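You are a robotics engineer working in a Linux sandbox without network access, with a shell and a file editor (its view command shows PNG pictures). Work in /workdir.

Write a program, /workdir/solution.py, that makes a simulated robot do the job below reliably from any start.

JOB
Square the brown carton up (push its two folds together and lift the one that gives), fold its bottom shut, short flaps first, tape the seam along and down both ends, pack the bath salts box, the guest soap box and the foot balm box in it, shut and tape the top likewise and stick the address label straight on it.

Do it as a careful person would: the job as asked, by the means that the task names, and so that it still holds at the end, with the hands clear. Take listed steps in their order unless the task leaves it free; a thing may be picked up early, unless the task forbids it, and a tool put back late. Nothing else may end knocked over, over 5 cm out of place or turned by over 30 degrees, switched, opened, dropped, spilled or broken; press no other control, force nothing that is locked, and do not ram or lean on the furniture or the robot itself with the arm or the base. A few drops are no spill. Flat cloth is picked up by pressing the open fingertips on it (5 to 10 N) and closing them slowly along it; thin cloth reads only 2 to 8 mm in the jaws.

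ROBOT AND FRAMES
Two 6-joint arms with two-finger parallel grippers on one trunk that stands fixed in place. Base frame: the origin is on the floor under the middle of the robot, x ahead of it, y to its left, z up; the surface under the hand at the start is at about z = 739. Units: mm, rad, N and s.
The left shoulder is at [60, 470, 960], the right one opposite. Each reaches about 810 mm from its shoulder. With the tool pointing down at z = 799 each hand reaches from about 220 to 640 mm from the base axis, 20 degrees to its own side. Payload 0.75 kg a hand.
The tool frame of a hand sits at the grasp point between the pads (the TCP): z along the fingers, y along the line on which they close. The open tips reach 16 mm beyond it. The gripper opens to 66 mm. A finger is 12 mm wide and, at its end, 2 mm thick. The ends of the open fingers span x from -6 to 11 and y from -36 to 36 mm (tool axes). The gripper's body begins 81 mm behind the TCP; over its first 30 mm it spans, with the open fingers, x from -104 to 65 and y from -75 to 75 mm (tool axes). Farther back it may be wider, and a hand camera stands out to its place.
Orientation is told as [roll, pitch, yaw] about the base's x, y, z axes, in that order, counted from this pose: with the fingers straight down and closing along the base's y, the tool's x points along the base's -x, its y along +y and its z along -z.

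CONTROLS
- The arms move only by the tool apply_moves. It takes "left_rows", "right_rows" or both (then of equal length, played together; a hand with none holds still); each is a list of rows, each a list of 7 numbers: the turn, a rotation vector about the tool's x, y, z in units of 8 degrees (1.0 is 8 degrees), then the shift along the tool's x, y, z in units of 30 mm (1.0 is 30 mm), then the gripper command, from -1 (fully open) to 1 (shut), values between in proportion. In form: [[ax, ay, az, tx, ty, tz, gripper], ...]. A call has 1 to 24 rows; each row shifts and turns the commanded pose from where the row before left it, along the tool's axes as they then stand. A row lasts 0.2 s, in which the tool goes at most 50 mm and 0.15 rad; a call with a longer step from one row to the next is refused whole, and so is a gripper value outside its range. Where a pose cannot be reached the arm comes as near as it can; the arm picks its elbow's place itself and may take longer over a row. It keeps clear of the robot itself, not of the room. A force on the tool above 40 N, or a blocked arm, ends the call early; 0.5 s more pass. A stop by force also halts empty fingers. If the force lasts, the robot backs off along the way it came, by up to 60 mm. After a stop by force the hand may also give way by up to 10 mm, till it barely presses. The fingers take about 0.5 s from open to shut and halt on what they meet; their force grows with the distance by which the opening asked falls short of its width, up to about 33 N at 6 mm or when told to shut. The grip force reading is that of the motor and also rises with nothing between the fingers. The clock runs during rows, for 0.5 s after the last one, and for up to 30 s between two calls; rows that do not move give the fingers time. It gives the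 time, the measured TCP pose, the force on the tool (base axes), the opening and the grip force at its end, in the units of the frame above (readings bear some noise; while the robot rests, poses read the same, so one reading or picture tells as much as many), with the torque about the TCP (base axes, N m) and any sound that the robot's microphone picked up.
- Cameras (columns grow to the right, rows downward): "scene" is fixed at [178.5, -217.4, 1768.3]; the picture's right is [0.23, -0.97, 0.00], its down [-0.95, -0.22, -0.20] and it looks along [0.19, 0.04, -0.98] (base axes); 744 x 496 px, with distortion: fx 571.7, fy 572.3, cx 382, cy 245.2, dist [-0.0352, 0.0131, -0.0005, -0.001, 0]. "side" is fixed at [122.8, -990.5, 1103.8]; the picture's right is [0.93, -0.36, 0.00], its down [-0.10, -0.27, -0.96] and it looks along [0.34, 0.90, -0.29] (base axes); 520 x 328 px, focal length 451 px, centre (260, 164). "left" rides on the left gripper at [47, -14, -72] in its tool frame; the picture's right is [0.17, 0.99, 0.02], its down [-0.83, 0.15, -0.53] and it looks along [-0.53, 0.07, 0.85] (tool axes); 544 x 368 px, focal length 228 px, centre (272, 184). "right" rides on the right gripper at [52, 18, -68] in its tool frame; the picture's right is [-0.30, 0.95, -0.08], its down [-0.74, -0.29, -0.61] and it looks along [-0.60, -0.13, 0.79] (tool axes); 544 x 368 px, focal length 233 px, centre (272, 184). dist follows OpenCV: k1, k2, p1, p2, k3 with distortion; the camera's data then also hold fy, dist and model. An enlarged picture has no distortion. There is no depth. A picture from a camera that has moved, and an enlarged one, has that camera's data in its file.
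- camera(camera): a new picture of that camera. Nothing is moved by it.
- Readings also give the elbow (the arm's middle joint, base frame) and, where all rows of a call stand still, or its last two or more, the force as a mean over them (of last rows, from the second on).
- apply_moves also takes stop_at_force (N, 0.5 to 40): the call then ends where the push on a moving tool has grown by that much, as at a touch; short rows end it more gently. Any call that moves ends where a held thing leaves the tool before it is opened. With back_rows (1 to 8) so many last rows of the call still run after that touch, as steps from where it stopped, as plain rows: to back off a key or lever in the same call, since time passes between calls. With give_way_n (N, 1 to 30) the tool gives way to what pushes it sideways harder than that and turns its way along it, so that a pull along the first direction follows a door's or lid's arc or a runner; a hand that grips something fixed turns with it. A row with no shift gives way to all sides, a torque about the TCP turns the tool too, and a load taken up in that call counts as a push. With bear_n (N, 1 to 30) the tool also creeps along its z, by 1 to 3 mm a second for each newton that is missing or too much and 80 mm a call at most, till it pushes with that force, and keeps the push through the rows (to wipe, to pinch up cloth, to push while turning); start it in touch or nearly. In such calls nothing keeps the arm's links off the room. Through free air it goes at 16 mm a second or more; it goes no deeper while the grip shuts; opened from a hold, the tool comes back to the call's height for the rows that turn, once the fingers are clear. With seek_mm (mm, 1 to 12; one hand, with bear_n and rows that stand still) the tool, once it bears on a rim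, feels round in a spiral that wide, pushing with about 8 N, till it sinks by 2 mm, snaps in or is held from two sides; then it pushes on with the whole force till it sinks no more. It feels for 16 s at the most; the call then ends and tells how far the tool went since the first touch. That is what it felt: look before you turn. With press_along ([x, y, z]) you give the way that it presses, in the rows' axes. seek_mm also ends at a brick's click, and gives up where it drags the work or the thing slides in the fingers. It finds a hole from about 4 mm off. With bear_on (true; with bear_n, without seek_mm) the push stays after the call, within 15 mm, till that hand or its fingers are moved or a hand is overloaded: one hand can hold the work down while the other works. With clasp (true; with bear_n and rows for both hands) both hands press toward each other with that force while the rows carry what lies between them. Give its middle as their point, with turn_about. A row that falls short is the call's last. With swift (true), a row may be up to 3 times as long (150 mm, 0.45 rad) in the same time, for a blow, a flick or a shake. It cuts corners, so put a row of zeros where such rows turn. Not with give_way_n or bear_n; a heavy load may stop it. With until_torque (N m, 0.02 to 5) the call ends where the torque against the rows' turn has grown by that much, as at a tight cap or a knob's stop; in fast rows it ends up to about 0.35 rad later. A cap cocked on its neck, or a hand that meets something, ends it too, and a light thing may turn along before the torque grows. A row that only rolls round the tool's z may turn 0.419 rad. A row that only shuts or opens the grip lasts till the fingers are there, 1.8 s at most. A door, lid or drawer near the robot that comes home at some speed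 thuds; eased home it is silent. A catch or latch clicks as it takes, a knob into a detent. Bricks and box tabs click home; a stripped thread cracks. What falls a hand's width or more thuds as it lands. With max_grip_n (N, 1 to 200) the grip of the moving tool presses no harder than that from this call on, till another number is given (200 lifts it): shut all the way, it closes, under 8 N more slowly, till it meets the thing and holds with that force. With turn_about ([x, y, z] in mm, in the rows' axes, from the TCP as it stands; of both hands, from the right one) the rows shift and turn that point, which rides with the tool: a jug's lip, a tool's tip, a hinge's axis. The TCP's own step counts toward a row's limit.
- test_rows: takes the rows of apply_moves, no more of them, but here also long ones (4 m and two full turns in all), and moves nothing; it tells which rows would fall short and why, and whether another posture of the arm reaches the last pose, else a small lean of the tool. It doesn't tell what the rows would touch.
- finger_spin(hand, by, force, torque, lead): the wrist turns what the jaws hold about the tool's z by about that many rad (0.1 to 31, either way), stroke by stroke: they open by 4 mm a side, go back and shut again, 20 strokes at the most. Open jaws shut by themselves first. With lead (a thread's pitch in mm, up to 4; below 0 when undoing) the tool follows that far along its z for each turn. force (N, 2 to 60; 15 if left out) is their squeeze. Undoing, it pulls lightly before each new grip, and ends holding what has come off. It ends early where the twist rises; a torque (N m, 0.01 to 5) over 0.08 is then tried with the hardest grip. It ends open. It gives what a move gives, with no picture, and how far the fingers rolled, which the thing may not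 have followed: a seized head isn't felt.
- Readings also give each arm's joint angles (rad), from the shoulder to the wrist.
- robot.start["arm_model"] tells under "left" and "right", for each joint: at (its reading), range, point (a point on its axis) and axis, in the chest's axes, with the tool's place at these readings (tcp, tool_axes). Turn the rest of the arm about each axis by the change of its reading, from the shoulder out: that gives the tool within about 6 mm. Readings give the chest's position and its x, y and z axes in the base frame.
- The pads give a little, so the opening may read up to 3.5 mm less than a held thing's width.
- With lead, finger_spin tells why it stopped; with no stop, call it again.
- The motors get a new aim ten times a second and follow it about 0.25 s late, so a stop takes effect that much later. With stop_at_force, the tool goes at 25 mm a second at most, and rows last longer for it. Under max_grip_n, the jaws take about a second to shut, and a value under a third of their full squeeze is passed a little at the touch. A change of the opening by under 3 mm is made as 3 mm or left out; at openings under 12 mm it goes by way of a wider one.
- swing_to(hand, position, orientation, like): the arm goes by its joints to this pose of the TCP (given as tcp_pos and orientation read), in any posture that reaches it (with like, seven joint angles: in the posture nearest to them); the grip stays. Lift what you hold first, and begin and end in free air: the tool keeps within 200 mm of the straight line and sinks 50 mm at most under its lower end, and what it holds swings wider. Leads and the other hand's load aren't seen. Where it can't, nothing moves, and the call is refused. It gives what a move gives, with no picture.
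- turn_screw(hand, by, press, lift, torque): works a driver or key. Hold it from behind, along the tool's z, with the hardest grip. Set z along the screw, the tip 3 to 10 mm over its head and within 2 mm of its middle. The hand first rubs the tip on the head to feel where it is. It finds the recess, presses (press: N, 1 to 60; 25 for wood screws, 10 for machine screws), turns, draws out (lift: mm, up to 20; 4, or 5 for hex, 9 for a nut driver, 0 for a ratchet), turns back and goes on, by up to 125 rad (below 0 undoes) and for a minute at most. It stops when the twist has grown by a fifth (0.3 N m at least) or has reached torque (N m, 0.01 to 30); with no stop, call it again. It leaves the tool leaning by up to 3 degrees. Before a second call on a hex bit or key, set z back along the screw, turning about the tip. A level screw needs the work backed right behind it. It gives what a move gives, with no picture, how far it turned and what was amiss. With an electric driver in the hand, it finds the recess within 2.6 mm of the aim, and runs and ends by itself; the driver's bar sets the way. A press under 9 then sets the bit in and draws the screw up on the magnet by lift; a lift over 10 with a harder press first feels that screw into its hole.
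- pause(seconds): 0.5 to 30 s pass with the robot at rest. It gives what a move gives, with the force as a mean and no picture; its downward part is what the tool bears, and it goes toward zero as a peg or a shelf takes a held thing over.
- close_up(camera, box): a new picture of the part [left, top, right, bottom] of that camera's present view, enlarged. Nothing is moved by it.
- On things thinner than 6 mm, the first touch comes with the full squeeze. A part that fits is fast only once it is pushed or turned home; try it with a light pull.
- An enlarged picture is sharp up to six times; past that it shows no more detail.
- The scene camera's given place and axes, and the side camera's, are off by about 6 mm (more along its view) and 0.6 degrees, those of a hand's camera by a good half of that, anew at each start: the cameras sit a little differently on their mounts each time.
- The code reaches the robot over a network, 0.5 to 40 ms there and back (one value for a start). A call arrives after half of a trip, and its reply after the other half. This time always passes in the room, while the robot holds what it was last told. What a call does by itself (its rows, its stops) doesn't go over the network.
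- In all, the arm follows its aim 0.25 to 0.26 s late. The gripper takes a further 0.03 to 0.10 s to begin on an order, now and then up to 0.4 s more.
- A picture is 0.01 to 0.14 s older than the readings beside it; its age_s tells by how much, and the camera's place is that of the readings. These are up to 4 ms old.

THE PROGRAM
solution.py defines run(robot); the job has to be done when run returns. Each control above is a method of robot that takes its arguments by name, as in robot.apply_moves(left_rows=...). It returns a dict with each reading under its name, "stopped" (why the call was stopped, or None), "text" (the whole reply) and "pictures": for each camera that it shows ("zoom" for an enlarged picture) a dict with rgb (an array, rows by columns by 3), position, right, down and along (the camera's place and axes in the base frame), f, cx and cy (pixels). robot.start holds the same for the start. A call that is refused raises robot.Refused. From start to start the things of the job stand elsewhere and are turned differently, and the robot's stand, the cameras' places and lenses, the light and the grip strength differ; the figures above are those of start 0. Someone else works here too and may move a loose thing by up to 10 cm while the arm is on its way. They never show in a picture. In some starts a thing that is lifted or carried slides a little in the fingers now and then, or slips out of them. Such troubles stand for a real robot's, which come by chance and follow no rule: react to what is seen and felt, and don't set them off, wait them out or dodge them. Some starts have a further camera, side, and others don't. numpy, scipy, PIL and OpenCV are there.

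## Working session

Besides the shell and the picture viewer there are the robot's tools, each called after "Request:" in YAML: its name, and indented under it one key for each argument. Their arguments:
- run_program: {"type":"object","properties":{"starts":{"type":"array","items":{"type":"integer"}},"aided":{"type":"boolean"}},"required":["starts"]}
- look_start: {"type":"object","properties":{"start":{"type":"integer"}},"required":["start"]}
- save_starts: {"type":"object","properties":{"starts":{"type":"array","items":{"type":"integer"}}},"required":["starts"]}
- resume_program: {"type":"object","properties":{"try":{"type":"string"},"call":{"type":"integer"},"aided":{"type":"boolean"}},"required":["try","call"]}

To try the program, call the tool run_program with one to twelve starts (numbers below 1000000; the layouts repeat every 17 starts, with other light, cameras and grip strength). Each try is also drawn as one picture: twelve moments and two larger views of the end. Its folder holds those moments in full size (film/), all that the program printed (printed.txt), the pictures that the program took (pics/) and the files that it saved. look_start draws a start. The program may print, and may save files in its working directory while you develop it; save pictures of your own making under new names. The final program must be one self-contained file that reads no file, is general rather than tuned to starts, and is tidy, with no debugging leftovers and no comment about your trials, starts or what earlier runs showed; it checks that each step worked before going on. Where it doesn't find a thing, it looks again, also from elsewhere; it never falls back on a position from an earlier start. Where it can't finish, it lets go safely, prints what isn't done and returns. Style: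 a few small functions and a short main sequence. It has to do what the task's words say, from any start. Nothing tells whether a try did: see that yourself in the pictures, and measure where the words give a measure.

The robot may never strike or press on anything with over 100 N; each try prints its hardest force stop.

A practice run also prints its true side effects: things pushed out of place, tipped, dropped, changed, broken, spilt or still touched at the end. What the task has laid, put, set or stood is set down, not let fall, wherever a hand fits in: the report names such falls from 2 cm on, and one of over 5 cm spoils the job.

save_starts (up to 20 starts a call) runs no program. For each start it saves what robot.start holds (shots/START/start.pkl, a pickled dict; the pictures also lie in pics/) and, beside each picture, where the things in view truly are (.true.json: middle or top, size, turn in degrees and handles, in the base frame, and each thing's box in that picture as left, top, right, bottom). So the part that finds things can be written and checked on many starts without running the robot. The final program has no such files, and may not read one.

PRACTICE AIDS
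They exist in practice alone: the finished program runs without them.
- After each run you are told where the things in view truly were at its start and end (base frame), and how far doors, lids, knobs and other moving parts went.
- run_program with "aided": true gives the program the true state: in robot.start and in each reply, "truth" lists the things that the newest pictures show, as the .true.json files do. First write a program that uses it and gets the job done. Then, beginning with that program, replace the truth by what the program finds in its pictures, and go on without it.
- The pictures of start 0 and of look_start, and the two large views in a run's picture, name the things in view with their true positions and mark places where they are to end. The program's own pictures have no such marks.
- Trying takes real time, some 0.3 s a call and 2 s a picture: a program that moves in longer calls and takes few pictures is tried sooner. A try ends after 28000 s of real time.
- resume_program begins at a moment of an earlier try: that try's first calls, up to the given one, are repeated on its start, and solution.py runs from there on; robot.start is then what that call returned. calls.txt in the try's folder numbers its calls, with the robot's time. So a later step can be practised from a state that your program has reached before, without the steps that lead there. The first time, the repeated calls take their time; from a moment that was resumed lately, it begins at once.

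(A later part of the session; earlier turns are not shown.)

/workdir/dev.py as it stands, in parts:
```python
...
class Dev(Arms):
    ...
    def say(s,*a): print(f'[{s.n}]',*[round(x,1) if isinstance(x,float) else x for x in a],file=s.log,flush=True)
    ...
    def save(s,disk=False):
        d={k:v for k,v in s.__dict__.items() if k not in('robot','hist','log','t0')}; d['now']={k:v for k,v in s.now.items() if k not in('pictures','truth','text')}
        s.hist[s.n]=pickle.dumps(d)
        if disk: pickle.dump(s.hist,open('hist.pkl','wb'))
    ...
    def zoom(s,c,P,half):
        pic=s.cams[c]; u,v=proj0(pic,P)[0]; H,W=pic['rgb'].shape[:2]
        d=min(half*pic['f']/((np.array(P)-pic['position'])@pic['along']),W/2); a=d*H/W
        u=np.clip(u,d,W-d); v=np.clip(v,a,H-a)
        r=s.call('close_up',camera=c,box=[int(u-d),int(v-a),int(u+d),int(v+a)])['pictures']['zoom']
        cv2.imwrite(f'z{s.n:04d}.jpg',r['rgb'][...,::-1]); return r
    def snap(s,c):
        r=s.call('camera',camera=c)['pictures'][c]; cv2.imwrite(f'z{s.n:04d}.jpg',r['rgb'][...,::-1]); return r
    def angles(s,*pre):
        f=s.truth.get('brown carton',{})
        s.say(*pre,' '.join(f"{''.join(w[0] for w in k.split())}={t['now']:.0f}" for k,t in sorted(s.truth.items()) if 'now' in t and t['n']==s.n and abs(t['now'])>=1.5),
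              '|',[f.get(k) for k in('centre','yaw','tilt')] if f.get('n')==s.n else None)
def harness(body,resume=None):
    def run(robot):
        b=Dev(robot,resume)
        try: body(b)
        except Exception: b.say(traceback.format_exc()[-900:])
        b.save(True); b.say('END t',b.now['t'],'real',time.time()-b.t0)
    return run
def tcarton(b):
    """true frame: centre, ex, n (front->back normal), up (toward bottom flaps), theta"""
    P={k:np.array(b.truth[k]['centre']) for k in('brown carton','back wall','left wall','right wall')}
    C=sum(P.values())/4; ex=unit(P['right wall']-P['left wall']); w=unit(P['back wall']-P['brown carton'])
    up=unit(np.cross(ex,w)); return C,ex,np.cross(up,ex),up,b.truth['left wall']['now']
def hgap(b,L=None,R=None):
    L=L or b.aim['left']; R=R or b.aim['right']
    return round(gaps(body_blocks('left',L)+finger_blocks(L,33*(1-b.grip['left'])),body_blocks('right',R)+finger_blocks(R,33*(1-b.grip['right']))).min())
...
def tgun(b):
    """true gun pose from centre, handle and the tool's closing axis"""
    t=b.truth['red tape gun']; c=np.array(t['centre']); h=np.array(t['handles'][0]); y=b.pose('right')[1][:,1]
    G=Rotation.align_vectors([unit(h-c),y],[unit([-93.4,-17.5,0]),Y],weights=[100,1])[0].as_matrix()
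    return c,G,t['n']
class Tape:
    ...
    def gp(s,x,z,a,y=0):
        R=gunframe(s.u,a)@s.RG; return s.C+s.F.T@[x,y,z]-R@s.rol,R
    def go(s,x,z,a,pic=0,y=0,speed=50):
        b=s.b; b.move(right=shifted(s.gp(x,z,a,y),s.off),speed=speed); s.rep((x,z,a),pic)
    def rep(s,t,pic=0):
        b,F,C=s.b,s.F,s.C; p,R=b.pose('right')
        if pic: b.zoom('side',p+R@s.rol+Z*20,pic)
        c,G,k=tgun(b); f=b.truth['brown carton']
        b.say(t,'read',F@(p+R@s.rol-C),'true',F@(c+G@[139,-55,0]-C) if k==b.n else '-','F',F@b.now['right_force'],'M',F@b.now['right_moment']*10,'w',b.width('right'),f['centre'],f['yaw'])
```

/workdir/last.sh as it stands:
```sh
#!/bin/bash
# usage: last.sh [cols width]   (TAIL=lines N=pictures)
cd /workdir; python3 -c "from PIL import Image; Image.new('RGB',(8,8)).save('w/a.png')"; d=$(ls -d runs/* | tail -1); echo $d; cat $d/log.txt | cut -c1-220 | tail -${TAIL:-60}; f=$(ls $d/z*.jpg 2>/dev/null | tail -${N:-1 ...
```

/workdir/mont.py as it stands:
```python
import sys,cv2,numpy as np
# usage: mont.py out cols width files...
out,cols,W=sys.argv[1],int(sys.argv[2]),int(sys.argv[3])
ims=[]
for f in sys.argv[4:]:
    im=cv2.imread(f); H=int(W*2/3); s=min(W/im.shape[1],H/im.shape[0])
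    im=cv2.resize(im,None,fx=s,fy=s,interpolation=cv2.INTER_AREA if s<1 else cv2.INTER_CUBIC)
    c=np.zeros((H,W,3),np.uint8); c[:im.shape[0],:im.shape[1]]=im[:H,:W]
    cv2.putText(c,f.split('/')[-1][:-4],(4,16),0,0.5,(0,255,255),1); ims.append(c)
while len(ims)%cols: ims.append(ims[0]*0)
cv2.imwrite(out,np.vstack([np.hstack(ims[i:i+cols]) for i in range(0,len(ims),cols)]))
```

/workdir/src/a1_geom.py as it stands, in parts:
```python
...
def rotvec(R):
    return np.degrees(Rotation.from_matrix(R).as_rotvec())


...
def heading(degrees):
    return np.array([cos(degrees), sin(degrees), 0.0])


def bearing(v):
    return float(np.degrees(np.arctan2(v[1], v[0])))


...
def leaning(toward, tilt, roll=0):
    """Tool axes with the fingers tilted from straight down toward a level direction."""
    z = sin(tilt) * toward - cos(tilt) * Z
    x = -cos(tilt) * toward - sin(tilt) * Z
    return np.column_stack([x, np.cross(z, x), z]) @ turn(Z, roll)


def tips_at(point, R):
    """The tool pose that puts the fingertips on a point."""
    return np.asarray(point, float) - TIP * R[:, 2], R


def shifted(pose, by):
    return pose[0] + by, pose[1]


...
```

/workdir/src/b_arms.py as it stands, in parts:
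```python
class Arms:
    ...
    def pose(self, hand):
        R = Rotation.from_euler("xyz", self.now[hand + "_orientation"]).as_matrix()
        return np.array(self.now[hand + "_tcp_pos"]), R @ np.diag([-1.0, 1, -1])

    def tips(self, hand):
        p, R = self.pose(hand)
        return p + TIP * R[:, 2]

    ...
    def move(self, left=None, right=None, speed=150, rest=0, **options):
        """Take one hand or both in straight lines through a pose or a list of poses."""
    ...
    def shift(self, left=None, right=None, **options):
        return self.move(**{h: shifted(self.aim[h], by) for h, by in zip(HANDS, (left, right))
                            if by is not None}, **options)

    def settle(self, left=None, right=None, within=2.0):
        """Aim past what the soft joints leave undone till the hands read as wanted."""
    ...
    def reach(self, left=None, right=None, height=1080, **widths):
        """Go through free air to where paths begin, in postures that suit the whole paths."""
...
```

View /workdir/w/a.png

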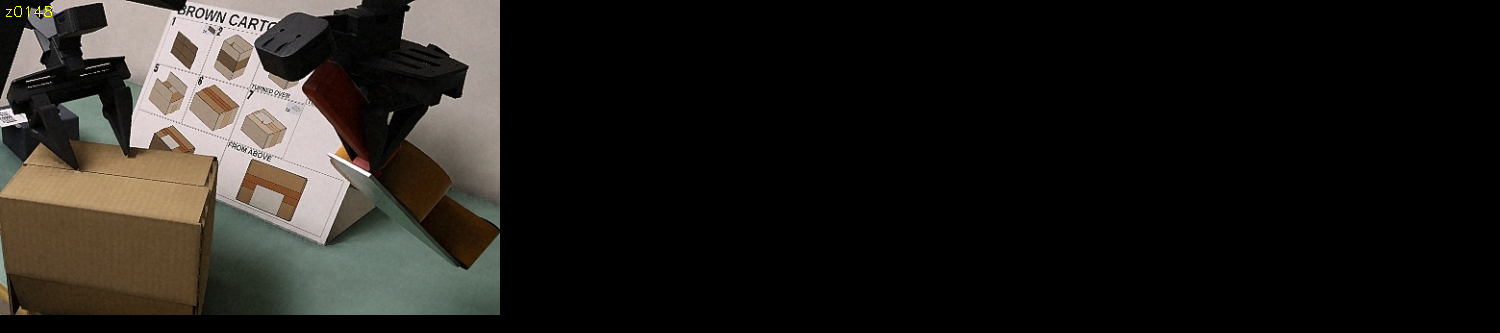

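```bash
cd /workdir && sed -i "s/y=b.pose('right')\[1\]\[:,1\]/y=-b.pose('right')[1][:,1]/" dev.py && cat > solution.py <<'E'
import sys
sys.path.insert(0,'/workdir')
from dev import *
def body(b):
    C,ex,n,up,th=tcarton(b); ex=heading(bearing(ex)); n=np.cross(Z,ex); F=np.array([ex,n,Z])
    def cal():
        c,G,k=tgun(b); p,R=b.pose('right')
        if k<b.n: G=R@leaning(X,50,180).T; c=p+G@[46,18,3]
        b.v.update(rol=R.T@(c+G@[139,-55,0]-p),RG=G.T@R,C=C,F=F,off=0*Z); b.say(k,b.v['rol'],rotvec(G.T@R@leaning(X,0,180).T)); return Tape(b)
    t=cal()
    b.reach(right=[t.gp(160,85,-35),t.gp(0,65,25),t.gp(-125,0,50)],height=1140); b.move(right=t.gp(150,15,-35)); b.settle(right=t.gp(150,15,-35)); t.rep('start',200)
    t=cal()
    b.move(right=t.gp(135,15,-35));b.settle(right=t.gp(135,15,-35)); t.rep('near')
    t.off=b.v['off']=b.aim['right'][0]-t.gp(135,15,-35)[0]
    for x,pic in((122,0),(114,0),(106,100),(98,100),(88,100),(78,100)): t.go(x,15,-35,pic)
run=harness(body,('047_start8',148))
E
python3 dry.py
```

```text
[148] 148 [126.3  25.1 141.2] [ -1.9 -51.3  -3.9]
[148] Traceback (most recent call last):
  File "/workdir/dev.py", line 48, in run
    try: body(b)
         ~~~~^^^
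  File "/workdir/solution.py", line 11, in body
    b.reach(right=[t.gp(160,85,-35),t.gp(0,65,25),t.gp(-125,0,50)],height=1140); b.move(right=t.gp(150,15,-35)); b.settle(right=t.gp(150,15,-35)); t.rep('start',200)
    ~~~~~~~^^^^^^^^^^^^^^^^^^^^^^^^^^^^^^^^^^^^^^^^^^^^^^^^^^^^^^^^^^^^^^^^^^^^
  File "/workdir/src/b_arms.py", line 107, in reach
    raise Failed(f"the {hand} hand cannot reach {path[0][0].round()}")
dev.Failed: the right hand cannot reach [ 630. -353. 1079.]

[148] END t 222.4 real 0.0
```

Request:
resume_program:
  try: "047_start8"
  call: 148
  aided: true

```text
start 8: the program ran to its end; ended at 222 s after 0 calls; force stops 0; side effects: gift carton back bottom is still touched; gift carton front bottom is still touched; gift gun is still touched; picture: runs/048_start8/film.png
truly, at the start (base frame, mm): brown carton middle [495.0, -66.0, 741.0], turned -76.0 degrees; bath salts box middle [458.0, 141.0, 758.0], turned -160.0 degrees; brown carton inside top [451.0, -77.0, 818.0], turned -76.0 degrees; guest soap box middle [328.0, 153.0, 754.0], turned -63.0 degrees; foot balm box middle [361.0, 325.0, 756.0], turned 5.0 degrees; address label middle [503.0, 329.0, 814.0], turned -91.0 degrees; brown carton front bottom flap middle [408.0, -88.0, 741.0], turned to 0.0 degrees (shut 90.0, open 0.0); brown carton left bottom flap middle [404.0, -53.0, 747.0], turned to 0.0 degrees (shut 90.0, open 0.0); brown carton back bottom flap middle [445.0, -233.0, 750.0], turned to 0.0 degrees (shut 90.0, open 0.0); brown carton left wall middle [486.0, -32.0, 747.0], turned to 2.0 degrees (shut 90.0, open 0.0); label feeder middle [529.0, 328.0, 777.0], turned -91.0 degrees; brown carton back wall middle [531.0, -212.0, 750.0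], turned to 178.0 degrees (shut 90.0, open 0.0); brown carton right bottom flap middle [457.0, -266.0, 744.0], turned to -0.0 degrees (shut 90.0, open 0.0); brown carton right wall middle [540.0, -246.0, 744.0], turned to 2.0 degrees (shut 90.0, open 0.0); brown carton left top flap middle [569.0, -11.0, 747.0], turned to 0.0 degrees (shut 90.0, open 0.0); brown carton front top flap middle [581.0, -45.0, 741.0], turned to 0.0 degrees (shut 90.0, open 0.0)
truly, at the end (base frame, mm): brown carton middle [363.0, -198.0, 862.0], turned -47.0 degrees; bath salts box middle [458.0, 141.0, 758.0], turned -160.0 degrees; brown carton inside top [418.0, -146.0, 908.0], turned -47.0 degrees; guest soap box middle [328.0, 153.0, 754.0], turned -63.0 degrees; foot balm box middle [361.0, 325.0, 756.0], turned 5.0 degrees; address label middle [503.0, 329.0, 814.0], turned -91.0 degrees; brown carton back bottom flap middle [442.0, -115.0, 915.0], turned to 90.4 degrees (shut 90.0, open 0.0); brown carton left bottom flap middle [366.0, -89.0, 908.0], turned to 93.3 degrees (shut 90.0, open 0.0); brown carton front bottom flap middle [390.0, -173.0, 913.0], turned to 90.4 degrees (shut 90.0, open 0.0); red tape gun middle [601.0, -347.0, 972.0], turned -6.0 degrees; brown carton back wall middle [470.0, -88.0, 865.0], turned to 87.6 degrees (shut 90.0, open 0.0); brown carton right bottom flap middle [465.0, -198.0, 909.0], turned to 92.3 degrees (shut 90.0, open 0.0); brown carton left wall middle [340.0, -62.0, 863.0], turned to 92.4 degrees (shut 90.0, open 0.0); brown carton right wall middle [494.0, -224.0, 863.0], turned to 92.4 degrees (shut 90.0, open 0.0); brown carton back top flap middle [474.0, -84.0, 777.0], turned to -5.3 degrees (shut 90.0, open 0.0); brown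 carton left top flap middle [341.0, -61.0, 779.0], turned to 0.0 degrees (shut 90.0, open 0.0)
truly, parts that move: brown carton front bottom flap turns from 90 (shut) to 0 (open) degrees: 0 at the start, 0 to 90.4 on the way, 90.4 at the end; brown carton left bottom flap turns from 90 (shut) to 0 (open) degrees: 0 at the start, 0 to 93.3 on the way, 93.3 at the end; brown carton back bottom flap turns from 90 (shut) to 0 (open) degrees: 0 at the start, 0 to 90.4 on the way, 90.4 at the end; brown carton left wall turns from 90 (shut) to 0 (open) degrees: 2 at the start, 2 to 92.4 on the way, 92.4 at the end; brown carton back wall turns from 90 (shut) to 0 (open) degrees: 178 at the start, 87.6 to 178 on the way, 87.6 at the end; brown carton right bottom flap turns from 90 (shut) to 0 (open) degrees: -0 at the start, -0 to 93.1 on the way, 92.3 at the end; brown carton right wall turns from 90 (shut) to 0 (open) degrees: 2 at the start, 2 to 92.4 on the way, 92.4 at the end; brown carton left top flap turns from 90 (shut) to 0 (open) degrees: 0 at the start, 0 to 0 on the way, 0 at the end
```

```bash
cd /workdir && ./last.sh 3 450
```

```text
runs/048_start8
[148] 148 [126.3  25.1 141.2] [ -1.9 -51.3  -3.9]
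[148] Traceback (most recent call last):
  File "/workdir/dev.py", line 48, in run
    try: body(b)
         ~~~~^^^
  File "solution.py", line 11, in body
    b.reach(right=[t.gp(160,85,-35),t.gp(0,65,25),t.gp(-125,0,50)],height=1140); b.move(right=t.gp(150,15,-35)); b.settle(right=t.gp(150,15,-35)); t.rep('start',200)
    ~~~~~~~^^^^^^^^^^^^^^^^^^^^^^^^^^^^^^^^^^^^^^^^^^^^^^^^^^^^^^^^^^^^^^^^^^^^
  File "/workdir/src/b_arms.py", line 107, in reach
    raise Failed(f"the {hand} hand cannot reach {path[0][0].round()}")
dev.Failed: the right hand cannot reach [ 630. -353. 1079.]

[148] END t 222.4 real 0.0
```

View /workdir/w/a.png

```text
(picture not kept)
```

```bash
cd /workdir && sed -i 's/\[t.gp(160,85,-35),/[t.gp(155,30,-35),t.gp(125,60,-10),/' solution.py && python3 dry.py
```

```text
dry ok
```

Request:
resume_program:
  try: "047_start8"
  call: 148
  aided: true

```text
start 8: the program ran to its end; ended at 239 s after 21 calls; force stops 0; side effects: gift carton back bottom is still touched; gift carton front bottom is still touched; gift gun is still touched; picture: runs/049_start8/film.png
truly, at the start (base frame, mm): brown carton middle [495.0, -66.0, 741.0], turned -76.0 degrees; bath salts box middle [458.0, 141.0, 758.0], turned -160.0 degrees; brown carton inside top [451.0, -77.0, 818.0], turned -76.0 degrees; guest soap box middle [328.0, 153.0, 754.0], turned -63.0 degrees; foot balm box middle [361.0, 325.0, 756.0], turned 5.0 degrees; address label middle [503.0, 329.0, 814.0], turned -91.0 degrees; brown carton front bottom flap middle [408.0, -88.0, 741.0], turned to 0.0 degrees (shut 90.0, open 0.0); brown carton left bottom flap middle [404.0, -53.0, 747.0], turned to 0.0 degrees (shut 90.0, open 0.0); brown carton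 back bottom flap middle [445.0, -233.0, 750.0], turned to 0.0 degrees (shut 90.0, open 0.0); brown carton left wall middle [486.0, -32.0, 747.0], turned to 2.0 degrees (shut 90.0, open 0.0); label feeder middle [529.0, 328.0, 777.0], turned -91.0 degrees; brown carton back wall middle [531.0, -212.0, 750.0], turned to 178.0 degrees (shut 90.0, open 0.0); brown carton right bottom flap middle [457.0, -266.0, 744.0], turned to -0.0 degrees (shut 90.0, open 0.0); brown carton right wall middle [540.0, -246.0, 744.0], turned to 2.0 degrees (shut 90.0, open 0.0); brown carton left top flap middle [569.0, -11.0, 747.0], turned to 0.0 degrees (shut 90.0, open 0.0); brown carton front top flap middle [581.0, -45.0, 741.0], turned to 0.0 degrees (shut 90.0, open 0.0)
truly, at the end (base frame, mm): brown carton middle [363.0, -198.0, 862.0], turned -46.0 degrees; bath salts box middle [458.0, 141.0, 758.0], turned -160.0 degrees; brown carton inside top [418.0, -146.0, 908.0], turned -46.0 degrees; guest soap box middle [328.0, 153.0, 754.0], turned -63.0 degrees; foot balm box middle [361.0, 325.0, 756.0], turned 5.0 degrees; address label middle [503.0, 329.0, 814.0], turned -91.0 degrees; brown carton back bottom flap middle [441.0, -115.0, 915.0], turned to 90.4 degrees (shut 90.0, open 0.0); brown carton left bottom flap middle [366.0, -89.0, 908.0], turned to 93.3 degrees (shut 90.0, open 0.0); brown carton front bottom flap middle [390.0, -173.0, 913.0], turned to 90.4 degrees (shut 90.0, open 0.0); red tape gun middle [572.0, -319.0, 963.0], turned 133.0 degrees; brown carton back wall middle [470.0, -88.0, 865.0], turned to 87.6 degrees (shut 90.0, open 0.0); brown carton right bottom flap middle [465.0, -198.0, 909.0], turned to 92.2 degrees (shut 90.0, open 0.0);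 brown carton left wall middle [340.0, -62.0, 863.0], turned to 92.4 degrees (shut 90.0, open 0.0); brown carton right wall middle [494.0, -224.0, 863.0], turned to 92.4 degrees (shut 90.0, open 0.0); brown carton back top flap middle [474.0, -84.0, 777.0], turned to -5.3 degrees (shut 90.0, open 0.0); brown carton left top flap middle [341.0, -61.0, 779.0], turned to 0.0 degrees (shut 90.0, open 0.0)
truly, parts that move: brown carton front bottom flap turns from 90 (shut) to 0 (open) degrees: 0 at the start, 0 to 90.4 on the way, 90.4 at the end; brown carton left bottom flap turns from 90 (shut) to 0 (open) degrees: 0 at the start, 0 to 93.3 on the way, 93.3 at the end; brown carton back bottom flap turns from 90 (shut) to 0 (open) degrees: 0 at the start, 0 to 90.4 on the way, 90.4 at the end; brown carton left wall turns from 90 (shut) to 0 (open) degrees: 2 at the start, 2 to 92.4 on the way, 92.4 at the end; brown carton back wall turns from 90 (shut) to 0 (open) degrees: 178 at the start, 87.6 to 178 on the way, 87.6 at the end; brown carton right bottom flap turns from 90 (shut) to 0 (open) degrees: -0 at the start, -0 to 92.3 on the way, 92.2 at the end; brown carton right wall turns from 90 (shut) to 0 (open) degrees: 2 at the start, 2 to 92.4 on the way, 92.4 at the end; brown carton left top flap turns from 90 (shut) to 0 (open) degrees: 0 at the start, 0 to 0 on the way, 0 at the end
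```

```bash
cd /workdir && ./last.sh 3 450
```

```text
runs/049_start8
[148] 148 [126.3  25.1 141.2] [ -1.9 -51.3  -3.9]
[154] start read [150.6  -0.4  14.1] true [148.1   0.3  23.6] F [-5.3 -3.8 -6.7] M [ 1.5 -1.3 -1.5] w 21.9 [363.0, -198.0, 862.0] -46.0
[154] 154 [122.1  33.2 137.2] [ -0.6 -51.2  -1.3]
[159] near read [135.    0.9  15.8] true [136.2   3.3  14.5] F [10.   9.7 -4.6] M [ 1.3 -1.1 -0.8] w 21.9 [363.0, -198.0, 862.0] -46.0
[160] (122, 15, -35) read [122.8  -3.5  19. ] true [123.9  -1.6  17.2] F [11.6 10.1 -2.3] M [ 0.1 -1.9  0.7] w 21.9 [363.0, -198.0, 862.0] -46.0
[161] (114, 15, -35) read [122.2  -4.6  18.3] true [124.7  -3.3  15. ] F [11.6  8.7 -4.7] M [ 0.2 -3.1  1.3] w 21.9 [363.0, -198.0, 862.0] -46.0
[162] STOP ['heard: rip']
[163] (106, 15, -35) read [120.8  -6.4  17.9] true [122.5  -4.6  15.1] F [13.5  7.7 -2.8] M [ 0.1 -4.9  1. ] w 21.9 [363.0, -198.0, 862.0] -46.0
[165] (98, 15, -35) read [118.2  -8.1  16.6] true [122.9  -5.4  10.7] F [13.7  8.5 -3.2] M [-0.6 -6.3  1. ] w 22.1 [363.0, -198.0, 862.0] -46.0
[167] (88, 15, -35) read [111.5  -8.7  16.4] true [123.4  -6.1   3.8] F [14.3  8.8 -3.1] M [-0.4 -7.6  0.9] w 22.7 [363.0, -198.0, 862.0] -46.0
[169] (78, 15, -35) read [107.9  -8.5  16.1] true [122.2  -3.8   1.3] F [15.8  8.2 -4.1] M [-0.5 -9.6  1. ] w 23.2 [363.0, -198.0, 862.0] -46.0
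[169] END t 239.2 real 31.6
```

View /workdir/w/a.png

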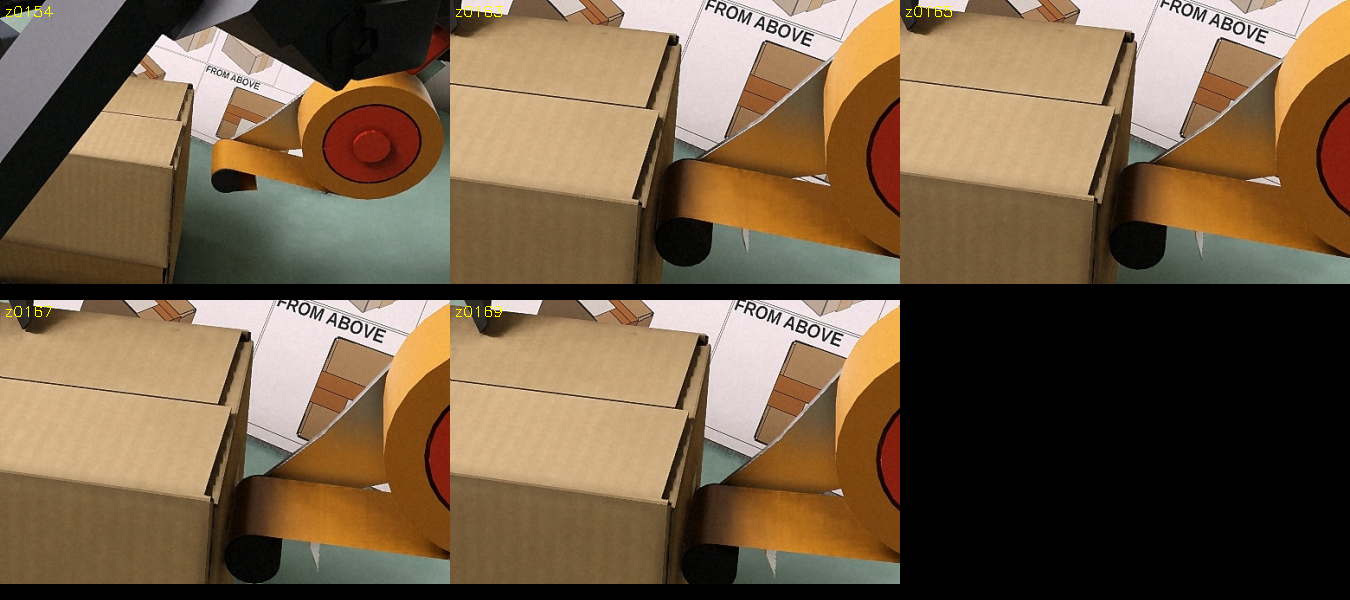

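```bash
cd /workdir
cat > solution.py <<'E'
import sys
sys.path.insert(0,'/workdir')
from dev import *
def body(b):
    t=Tape(b); C,F=t.C,t.F
    for x,z,a in((108,40,-35),(108,58,-30),(100,62,-15),(85,50,0),(50,50,5)): t.go(x,z,a)
    RL=leaning(heading(-105),50,0); P=C+F.T@[-15,56,54]
    b.move(left=shifted(b.pose('left'),35*Z)); b.angles('lifted'); b.zoom('scene',C+50*Z,160)
    t.go(50,80,5); b.angles('both lifted');  t.go(50,50,5)
    b.grip['left']=1; b.move(left=tips_at(P+20*Z,RL)); b.settle(left=tips_at(P+20*Z,RL)); b.shift(left=-45*Z,speed=60); b.say(F@(b.tips('left')-C),b.now['left_force'])
    for x,z,a in((0,50,15),(-60,50,35),(-100,50,45)): t.go(x,z,a,speed=70)
    b.say(hgap(b)); b.zoom('scene',C+50*Z,200); b.snap('left'); b.zoom('side',C+50*Z-110*F[0],200)
run=harness(body,('049_start8',163))
E
python3 dry.py
```

```text
DRY limit left [450. -82. 948.] [-45.  55.  36. -44.  65.  67.] -180
DRY limit left [450. -82. 936.] [-45.  55.  36. -44.  65.  67.] -180
dry ok
```

```bash
cd /workdir && sed -i 's/heading(-105),50,0); P=C+F.T@\[-15,56,54\]/heading(-98),55,0); P=C+F.T@[-25,58,54]/' solution.py && python3 dry.py
```

```text
dry ok
```

Request:
resume_program:
  try: "049_start8"
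  call: 163
  aided: true

```text
start 8: the program ran to its end; ended at 259 s after 20 calls; force stops 0; side effects: gift gun is still touched; gift carton back bottom is still touched; gift carton front bottom is still touched; picture: runs/050_start8/film.png
truly, at the start (base frame, mm): brown carton middle [495.0, -66.0, 741.0], turned -76.0 degrees; bath salts box middle [458.0, 141.0, 758.0], turned -160.0 degrees; brown carton inside top [451.0, -77.0, 818.0], turned -76.0 degrees; guest soap box middle [328.0, 153.0, 754.0], turned -63.0 degrees; foot balm box middle [361.0, 325.0, 756.0], turned 5.0 degrees; address label middle [503.0, 329.0, 814.0], turned -91.0 degrees; brown carton front bottom flap middle [408.0, -88.0, 741.0], turned to 0.0 degrees (shut 90.0, open 0.0); brown carton left bottom flap middle [404.0, -53.0, 747.0], turned to 0.0 degrees (shut 90.0, open 0.0); brown carton back bottom flap middle [445.0, -233.0, 750.0], turned to 0.0 degrees (shut 90.0, open 0.0); brown carton left wall middle [486.0, -32.0, 747.0], turned to 2.0 degrees (shut 90.0, open 0.0); label feeder middle [529.0, 328.0, 777.0], turned -91.0 degrees; brown carton back wall middle [531.0, -212.0, 750.0], turned to 178.0 degrees (shut 90.0, open 0.0); brown carton right bottom flap middle [457.0, -266.0, 744.0], turned to -0.0 degrees (shut 90.0, open 0.0); brown carton right wall middle [540.0, -246.0, 744.0], turned to 2.0 degrees (shut 90.0, open 0.0); brown carton left top flap middle [569.0, -11.0, 747.0], turned to 0.0 degrees (shut 90.0, open 0.0); brown carton front top flap middle [581.0, -45.0, 741.0], turned to 0.0 degrees (shut 90.0, open 0.0)
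truly, at the end (base frame, mm): brown carton middle [366.0, -85.0, 865.0], turned -69.0 degrees; bath salts box middle [458.0, 141.0, 758.0], turned -160.0 degrees; brown carton inside top [437.0, -57.0, 910.0], turned -69.0 degrees; guest soap box middle [328.0, 153.0, 754.0], turned -63.0 degrees; foot balm box middle [361.0, 325.0, 756.0], turned 5.0 degrees; address label middle [503.0, 329.0, 814.0], turned -91.0 degrees; brown carton back bottom flap middle [474.0, -45.0, 916.0], turned to 90.4 degrees (shut 90.0, open 0.0); brown carton front bottom flap middle [396.0, -73.0, 936.0], turned to 58.6 degrees (shut 90.0, open 0.0); brown carton right bottom flap middle [465.0, -126.0, 912.0], turned to 90.8 degrees (shut 90.0, open 0.0); red tape gun middle [305.0, -46.0, 1059.0], turned -59.0 degrees; brown carton left bottom flap middle [410.0, 11.0, 910.0], turned to 93.1 degrees (shut 90.0, open 0.0); brown carton right wall middle [479.0, -162.0, 865.0], turned to 89.0 degrees (shut 90.0, open 0.0); brown carton left wall middle [397.0, 47.0, 865.0], turned to 89.0 degrees (shut 90.0, open 0.0); brown carton front top flap middle [371.0, -82.0, 777.0], turned to 8.3 degrees (shut 90.0, open 0.0); brown carton right top flap middle [479.0, -161.0, 780.0], turned to 0.7 degrees (shut 90.0, open 0.0); brown carton left top flap middle [398.0, 47.0, 780.0], turned to 0.0 degrees (shut 90.0, open 0.0)
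truly, parts that move: brown carton front bottom flap turns from 90 (shut) to 0 (open) degrees: 0 at the start, 0 to 90.4 on the way, 58.6 at the end; brown carton left bottom flap turns from 90 (shut) to 0 (open) degrees: 0 at the start, 0 to 93.3 on the way, 93.1 at the end; brown carton back bottom flap turns from 90 (shut) to 0 (open) degrees: 0 at the start, 0 to 90.4 on the way, 90.4 at the end; brown carton left wall turns from 90 (shut) to 0 (open) degrees: 2 at the start, 2 to 92.4 on the way, 89 at the end; brown carton back wall turns from 90 (shut) to 0 (open) degrees: 178 at the start, 87.6 to 178 on the way, 91 at the end; brown carton right bottom flap turns from 90 (shut) to 0 (open) degrees: -0 at the start, -0 to 92.3 on the way, 90.8 at the end; brown carton right wall turns from 90 (shut) to 0 (open) degrees: 2 at the start, 2 to 92.4 on the way, 89 at the end; brown carton left top flap turns from 90 (shut) to 0 (open) degrees: 0 at the start, 0 to 0 on the way, 0 at the end
```

```bash
cd /workdir && ./last.sh 2 550
```

```text
runs/050_start8
[164] (108, 40, -35) read [119.2  -6.9  38.7] true [123.7 -15.1  32.8] F [ 4.   0.2 -8.1] M [ 2.  -5.9 -1.1] w 21.9 [363.0, -198.0, 862.0] -46.0
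[165] (108, 58, -30) read [118.3  -8.1  55.2] true [123.9 -15.5  48.5] F [ 4.6  1.7 -7.8] M [ 1.8 -5.   0.6] w 21.9 [363.0, -198.0, 862.0] -46.0
[166] (100, 62, -15) read [107.9  -3.6  72.4] true [115.2 -13.5  64.7] F [7.9 8.3 1.6] M [-1.  -1.2  1.7] w 21.9 [363.0, -198.0, 862.0] -46.0
[167] (85, 50, 0) read [106.5  -2.4  67.2] true [116.3 -13.5  58.7] F [7.8 7.1 3.4] M [-1.2 -4.7  1.3] w 21.9 [363.0, -198.0, 862.0] -46.0
[168] (50, 50, 5) read [85.  -4.1 67. ] true [117.3 -16.7  58.2] F [7.8 8.8 1.7] M [ 0.4 -9.5  1.6] w 23.8 [363.0, -198.0, 862.0] -46.0
[169] lifted bbf=58 bw=93 fbf=72 ftf=8 lbf=93 lw=87 rbf=89 rw=87 | [[333.0, -149.0, 865.0], -54.0, 90]
[171] (50, 80, 5) read [48.2 -5.6 92.9] true [ 58.7 -22.4  82.2] F [ 0.9 -5.  -7.5] M [ 2.4 -0.8 -0.1] w 21.9 [328.0, -136.0, 865.0] -58.0
[171] both lifted bbf=57 bw=93 fbf=70 lbf=93 lw=87 rbf=89 rw=87 | [[328.0, -136.0, 865.0], -58.0, 90]
[172] (50, 50, 5) read [46.9  2.6 75.5] true [ 55.8 -22.2  65.8] F [2.  6.1 7.2] M [-2.9  1.1  0.4] w 21.9 [328.0, -136.0, 865.0] -58.0
[177] [-20.5  57.1  58.2] [-1.4, 3.3, 18.0]
[178] (0, 50, 15) read [18.8 -3.2 66. ] true [ 36.2 -38.6  58.9] F [ 4.1  4.7 -2.5] M [ 1.  -4.6  1.3] w 21.9 [366.0, -84.0, 865.0] -69.0
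[179] (-60, 50, 35) read [-68.6  -3.4  67.5] true [-48.8 -48.3  64.2] F [ 1.4 -1.5 -4.2] M [0.3 3.4 0.1] w 21.9 [366.0, -84.0, 865.0] -69.0
[180] (-100, 50, 45) read [-109.6   -4.3   65.5] true [-85.9 -35.6  61.1] F [ 5.3 -7.2 -6. ] M [1.  3.8 1.3] w 21.9 [366.0, -85.0, 865.0] -69.0
[180] 117
[183] END t 258.9 real 41.4
```

View /workdir/w/a.png

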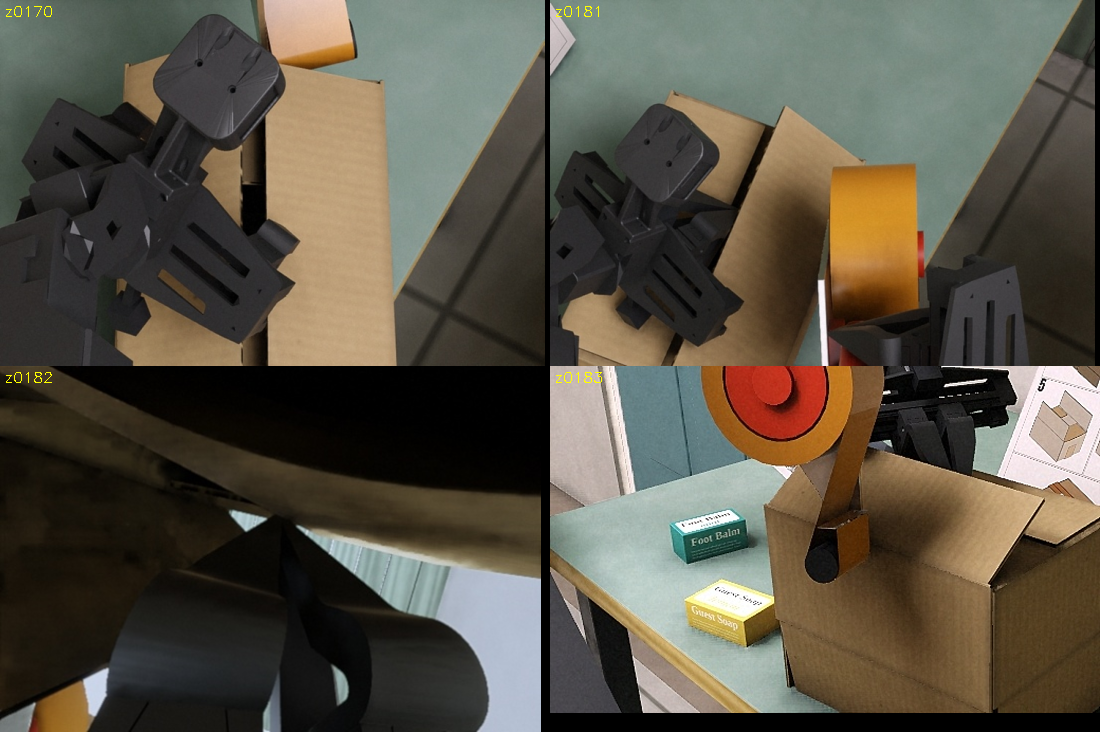

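```bash
cd /workdir && cat >> dev.py <<'E'
def _go(s,x,z,a,pic=0,speed=50):
    b=s.b; c,G,k=tgun(b); y=(s.F@(c+G@[139,-55,0]-s.C))[1]
    if k==b.n: s.off=b.v['off']=s.off-0.7*y*s.F[1]
    s.go(x,z,a,pic,0,speed)
Tape.fgo=_go
E
cat > solution.py <<'E'
import sys
sys.path.insert(0,'/workdir')
from dev import *
def body(b):
    t=Tape(b); C,F=t.C,t.F
    for x,z,a,p in((104,28,-42,0),(104,42,-45,70),(104,58,-45,70),(108,80,-35,70),(92,78,-10,0),(92,50,-5,90),(55,50,5,100)): t.fgo(x,z,a,p)
    RL=leaning(heading(-98),55,0); P=C+F.T@[-25,58,54]
    b.move(left=shifted(b.pose('left'),25*Z)); b.angles('lifted')
    t.go(55,85,5); b.angles('both lifted'); b.zoom('side',t.C+t.F[0]*110+Z*20,70); t.go(55,50,5)
    b.grip['left']=1; b.move(left=tips_at(P+20*Z,RL)); b.settle(left=tips_at(P+20*Z,RL)); b.shift(left=-45*Z,speed=60); b.say(F@(b.tips('left')-C),b.now['left_force'])
    for x,z,a in((0,50,15),(-55,50,35),(-90,50,45)): t.fgo(x,z,a,speed=70)
run=harness(body,('049_start8',163))
E
python3 dry.py
```

```text
dry ok
```

Request:
resume_program:
  try: "049_start8"
  call: 163
  aided: true

```text
start 8: the program ran to its end; ended at 261 s after 24 calls; force stops 0; side effects: gift carton back bottom is still touched; gift gun is still touched; picture: runs/051_start8/film.png
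truly, at the start (base frame, mm): brown carton middle [495.0, -66.0, 741.0], turned -76.0 degrees; bath salts box middle [458.0, 141.0, 758.0], turned -160.0 degrees; brown carton inside top [451.0, -77.0, 818.0], turned -76.0 degrees; guest soap box middle [328.0, 153.0, 754.0], turned -63.0 degrees; foot balm box middle [361.0, 325.0, 756.0], turned 5.0 degrees; address label middle [503.0, 329.0, 814.0], turned -91.0 degrees; brown carton front bottom flap middle [408.0, -88.0, 741.0], turned to 0.0 degrees (shut 90.0, open 0.0); brown carton left bottom flap middle [404.0, -53.0, 747.0], turned to 0.0 degrees (shut 90.0, open 0.0); brown carton back bottom flap middle [445.0, -233.0, 750.0], turned to 0.0 degrees (shut 90.0, open 0.0); brown carton left wall middle [486.0, -32.0, 747.0], turned to 2.0 degrees (shut 90.0, open 0.0); label feeder middle [529.0, 328.0, 777.0], turned -91.0 degrees; brown carton back wall middle [531.0, -212.0, 750.0], turned to 178.0 degrees (shut 90.0, open 0.0); brown carton right bottom flap middle [457.0, -266.0, 744.0], turned to -0.0 degrees (shut 90.0, open 0.0); brown carton right wall middle [540.0, -246.0, 744.0], turned to 2.0 degrees (shut 90.0, open 0.0); brown carton left top flap middle [569.0, -11.0, 747.0], turned to 0.0 degrees (shut 90.0, open 0.0); brown carton front top flap middle [581.0, -45.0, 741.0], turned to 0.0 degrees (shut 90.0, open 0.0)
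truly, at the end (base frame, mm): brown carton middle [374.0, -187.0, 865.0], turned -46.0 degrees; bath salts box middle [458.0, 141.0, 758.0], turned -160.0 degrees; brown carton inside top [430.0, -134.0, 910.0], turned -46.0 degrees; guest soap box middle [328.0, 153.0, 754.0], turned -63.0 degrees; foot balm box middle [361.0, 325.0, 756.0], turned 5.0 degrees; address label middle [503.0, 329.0, 814.0], turned -91.0 degrees; brown carton back bottom flap middle [454.0, -103.0, 916.0], turned to 90.3 degrees (shut 90.0, open 0.0); brown carton left bottom flap middle [378.0, -78.0, 910.0], turned to 93.3 degrees (shut 90.0, open 0.0); brown carton back wall middle [481.0, -77.0, 866.0], turned to 87.8 degrees (shut 90.0, open 0.0); red tape gun middle [338.0, -25.0, 1063.0], turned -61.0 degrees; brown carton front bottom flap middle [402.0, -161.0, 916.0], turned to 90.3 degrees (shut 90.0, open 0.0); brown carton right bottom flap middle [477.0, -187.0, 912.0], turned to 90.1 degrees (shut 90.0, open 0.0); brown carton left wall middle [351.0, -51.0, 865.0], turned to 92.2 degrees (shut 90.0, open 0.0); brown carton right wall middle [505.0, -213.0, 865.0], turned to 92.2 degrees (shut 90.0, open 0.0); brown carton back top flap middle [482.0, -77.0, 777.0], turned to 0.0 degrees (shut 90.0, open 0.0); brown carton left top flap middle [351.0, -51.0, 780.0], turned to 0.0 degrees (shut 90.0, open 0.0)
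truly, parts that move: brown carton front bottom flap turns from 90 (shut) to 0 (open) degrees: 0 at the start, 0 to 90.4 on the way, 90.3 at the end; brown carton left bottom flap turns from 90 (shut) to 0 (open) degrees: 0 at the start, 0 to 93.3 on the way, 93.3 at the end; brown carton back bottom flap turns from 90 (shut) to 0 (open) degrees: 0 at the start, 0 to 90.4 on the way, 90.3 at the end; brown carton left wall turns from 90 (shut) to 0 (open) degrees: 2 at the start, 2 to 92.4 on the way, 92.2 at the end; brown carton back wall turns from 90 (shut) to 0 (open) degrees: 178 at the start, 87.6 to 178 on the way, 87.8 at the end; brown carton right bottom flap turns from 90 (shut) to 0 (open) degrees: -0 at the start, -0 to 92.2 on the way, 90.1 at the end; brown carton right wall turns from 90 (shut) to 0 (open) degrees: 2 at the start, 2 to 92.4 on the way, 92.2 at the end; brown carton left top flap turns from 90 (shut) to 0 (open) degrees: 0 at the start, 0 to 0 on the way, 0 at the end
```

```bash
cd /workdir && ./last.sh 3 450
```

```text
runs/051_start8
[164] (104, 28, -42) read [117.8  -4.2  35.9] true [125.4 -10.2  27.5] F [-3.1 -7.2 -6. ] M [ 0.2 -9.3 -0.7] w 22.1 [363.0, -198.0, 862.0] -46.0
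[166] (104, 42, -45) read [116.5   2.6  49.3] true [124.8  -6.9  39.3] F [-4.8 -7.5 -6.4] M [ 0.8 -9.2 -0.6] w 22.1 [363.0, -198.0, 862.0] -46.0
[167] STOP ['heard: rip']
[168] (104, 58, -45) read [110.4  10.9  73.1] true [117.1  -1.4  63.1] F [-7.  -8.1 -4.4] M [ 0.1 -4.  -0.8] w 22.1 [363.0, -198.0, 862.0] -46.0
[170] (108, 80, -35) read [104.1  13.2  80.9] true [108.4  -0.4  75.4] F [ 1.9  2.  -8. ] M [ 2.1 -0.8 -0.9] w 21.9 [363.0, -198.0, 862.0] -46.0
[171] (92, 78, -10) read [86.1 15.  85.6] true [90.6  1.5 79.2] F [ 5.  10.7  0.2] M [-0.3  1.4  0.6] w 21.9 [363.0, -198.0, 862.0] -46.0
[173] (92, 50, -5) read [87.8 17.2 74.3] true [91.1  2.8 68.3] F [5.3 7.  6.1] M [-1.7  4.5  1.3] w 21.9 [363.0, -198.0, 862.0] -46.0
[174] STOP ['heard: rip']
[175] (55, 50, 5) read [53.  16.1 75.3] true [60.4 -2.1 67.1] F [1.9 6.9 7.8] M [-2.8  1.7  0.1] w 21.9 [363.0, -198.0, 862.0] -46.0
[176] lifted bbf=90 btf=-2 bw=88 fbf=90 lbf=93 lw=92 rbf=91 rw=92 | [[367.0, -195.0, 863.0], -46.0, 89]
[177] (55, 85, 5) read [ 49.7   9.  101.9] true [54.9 -9.8 93.8] F [-0.7 -8.2 -8.3] M [2.3 1.  0. ] w 21.9 [375.0, -187.0, 865.0] -46.0
[177] both lifted bbf=90 bw=88 fbf=90 lbf=93 lw=92 rbf=90 rw=92 | [[375.0, -187.0, 865.0], -46.0, 90]
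[179] (55, 50, 5) read [50.5 18.  76.4] true [57.6 -8.  69.6] F [2.2 6.6 8.6] M [-3.5  2.5 -0.1] w 21.9 [375.0, -187.0, 865.0] -46.0
[184] [-16.5  57.2  62.3] [1.6, -1.7, 14.8]
[185] (0, 50, 15) read [-3.7 17.9 75.7] true [  7.  -14.5  68.7] F [ 1.2 -6.3 -2.6] M [1.1 0.5 0.5] w 21.9 [374.0, -187.0, 865.0] -46.0
[186] STOP ['heard: snap']
[186] (-55, 50, 35) read [-61.5  25.5  70.3] true [-43.9  -9.5  67.3] F [ 4.1 -7.5 -4.6] M [0.6 1.6 1. ] w 21.9 [374.0, -187.0, 865.0] -46.0
[187] (-90, 50, 45) read [-97.7  33.4  67.9] true [-79.5  -1.1  65.3] F [ 5.4 -8.1 -6.9] M [0.9 3.  1. ] w 21.9 [374.0, -187.0, 865.0] -46.0
[187] END t 261.0 real 42.7
```

View /workdir/w/a.png

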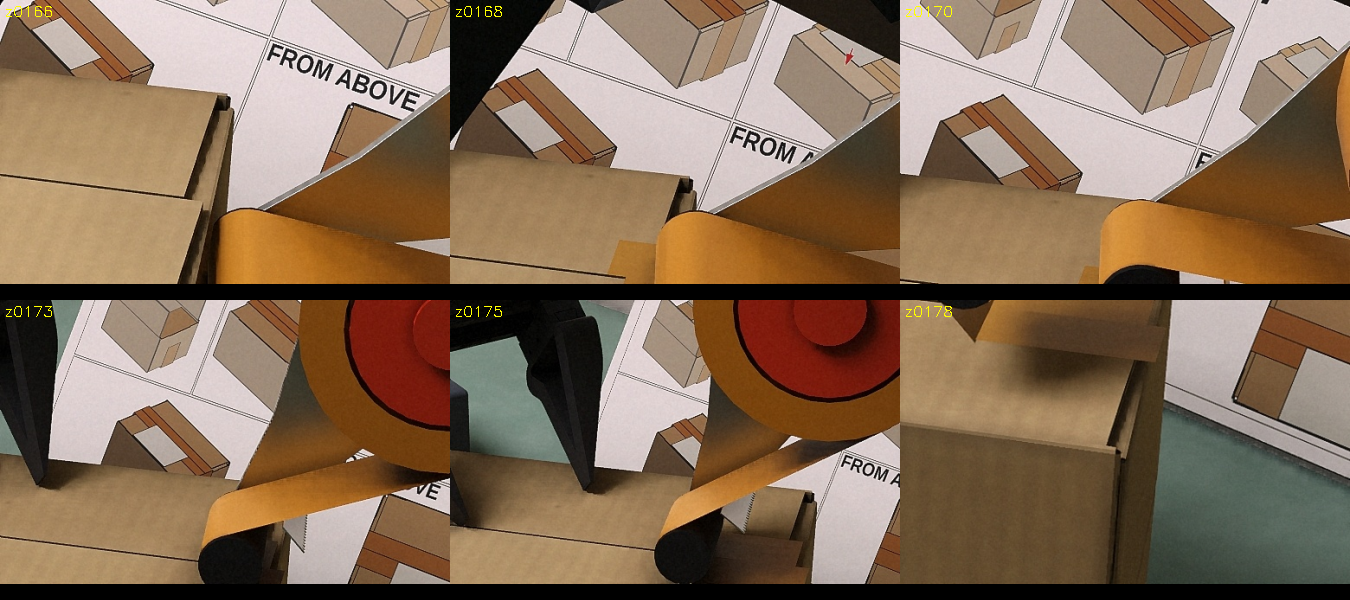

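```bash
cd /workdir
ls runs/051_start8/film; python3 -c "
from PIL import Image
im=Image.open('runs/051_start8/film.png'); print(im.size); w,h=im.size; im.crop((0,int(h*0.55),w,h)).save('w/a.png')"
```

```text
00_237s.png
01_237s.png
02_237s.png
03_249s.png
04_249s.png
05_249s.png
06_249s.png
07_249s.png
08_249s.png
09_261s.png
10_261s.png
11_261s.png
(1280, 1000)
```

View /workdir/w/a.png

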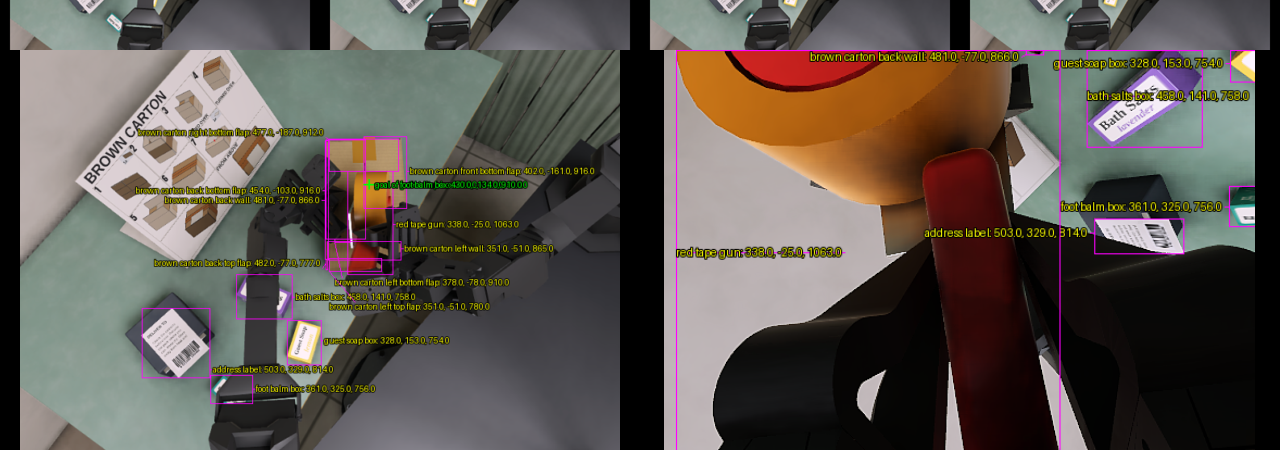

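```bash
cd /workdir && cat > solution.py <<'E'
import sys
sys.path.insert(0,'/workdir')
from dev import *
def body(b):
    C,ex,n,up,th=tcarton(b); ex=heading(bearing(ex)); n=np.cross(Z,ex); F=np.array([ex,n,Z]); b.v.update(C=C,F=F)
    t=Tape(b)
    for x,z,a in((60,85,5),(60,85,5),(60,42,5),(20,42,5),(20,42,20),(20,42,35),(-20,42,35),(-60,42,35),(-60,42,50),(-100,42,52),(-125,42,55),(-125,25,58),(-122,5,58),(-122,-15,58)): t.fgo(x,z,a,speed=70)
    b.zoom('side',C-110*ex+20*Z,150); b.zoom('scene',C-50*ex+50*Z,200)
run=harness(body,('051_start8',184))
E
python3 dry.py
```

```text
DRY limit right [ 285.   89. 1069.] [ 84.  47.  34. -61.  90.  16.] -180
DRY limit right [ 283.   91. 1057.] [ 85.  50.  31. -62.  91.  15.] -180
DRY limit right [ 280.   94. 1045.] [ 85.  51.  31. -64.  91.  15.] -180
dry ok
```

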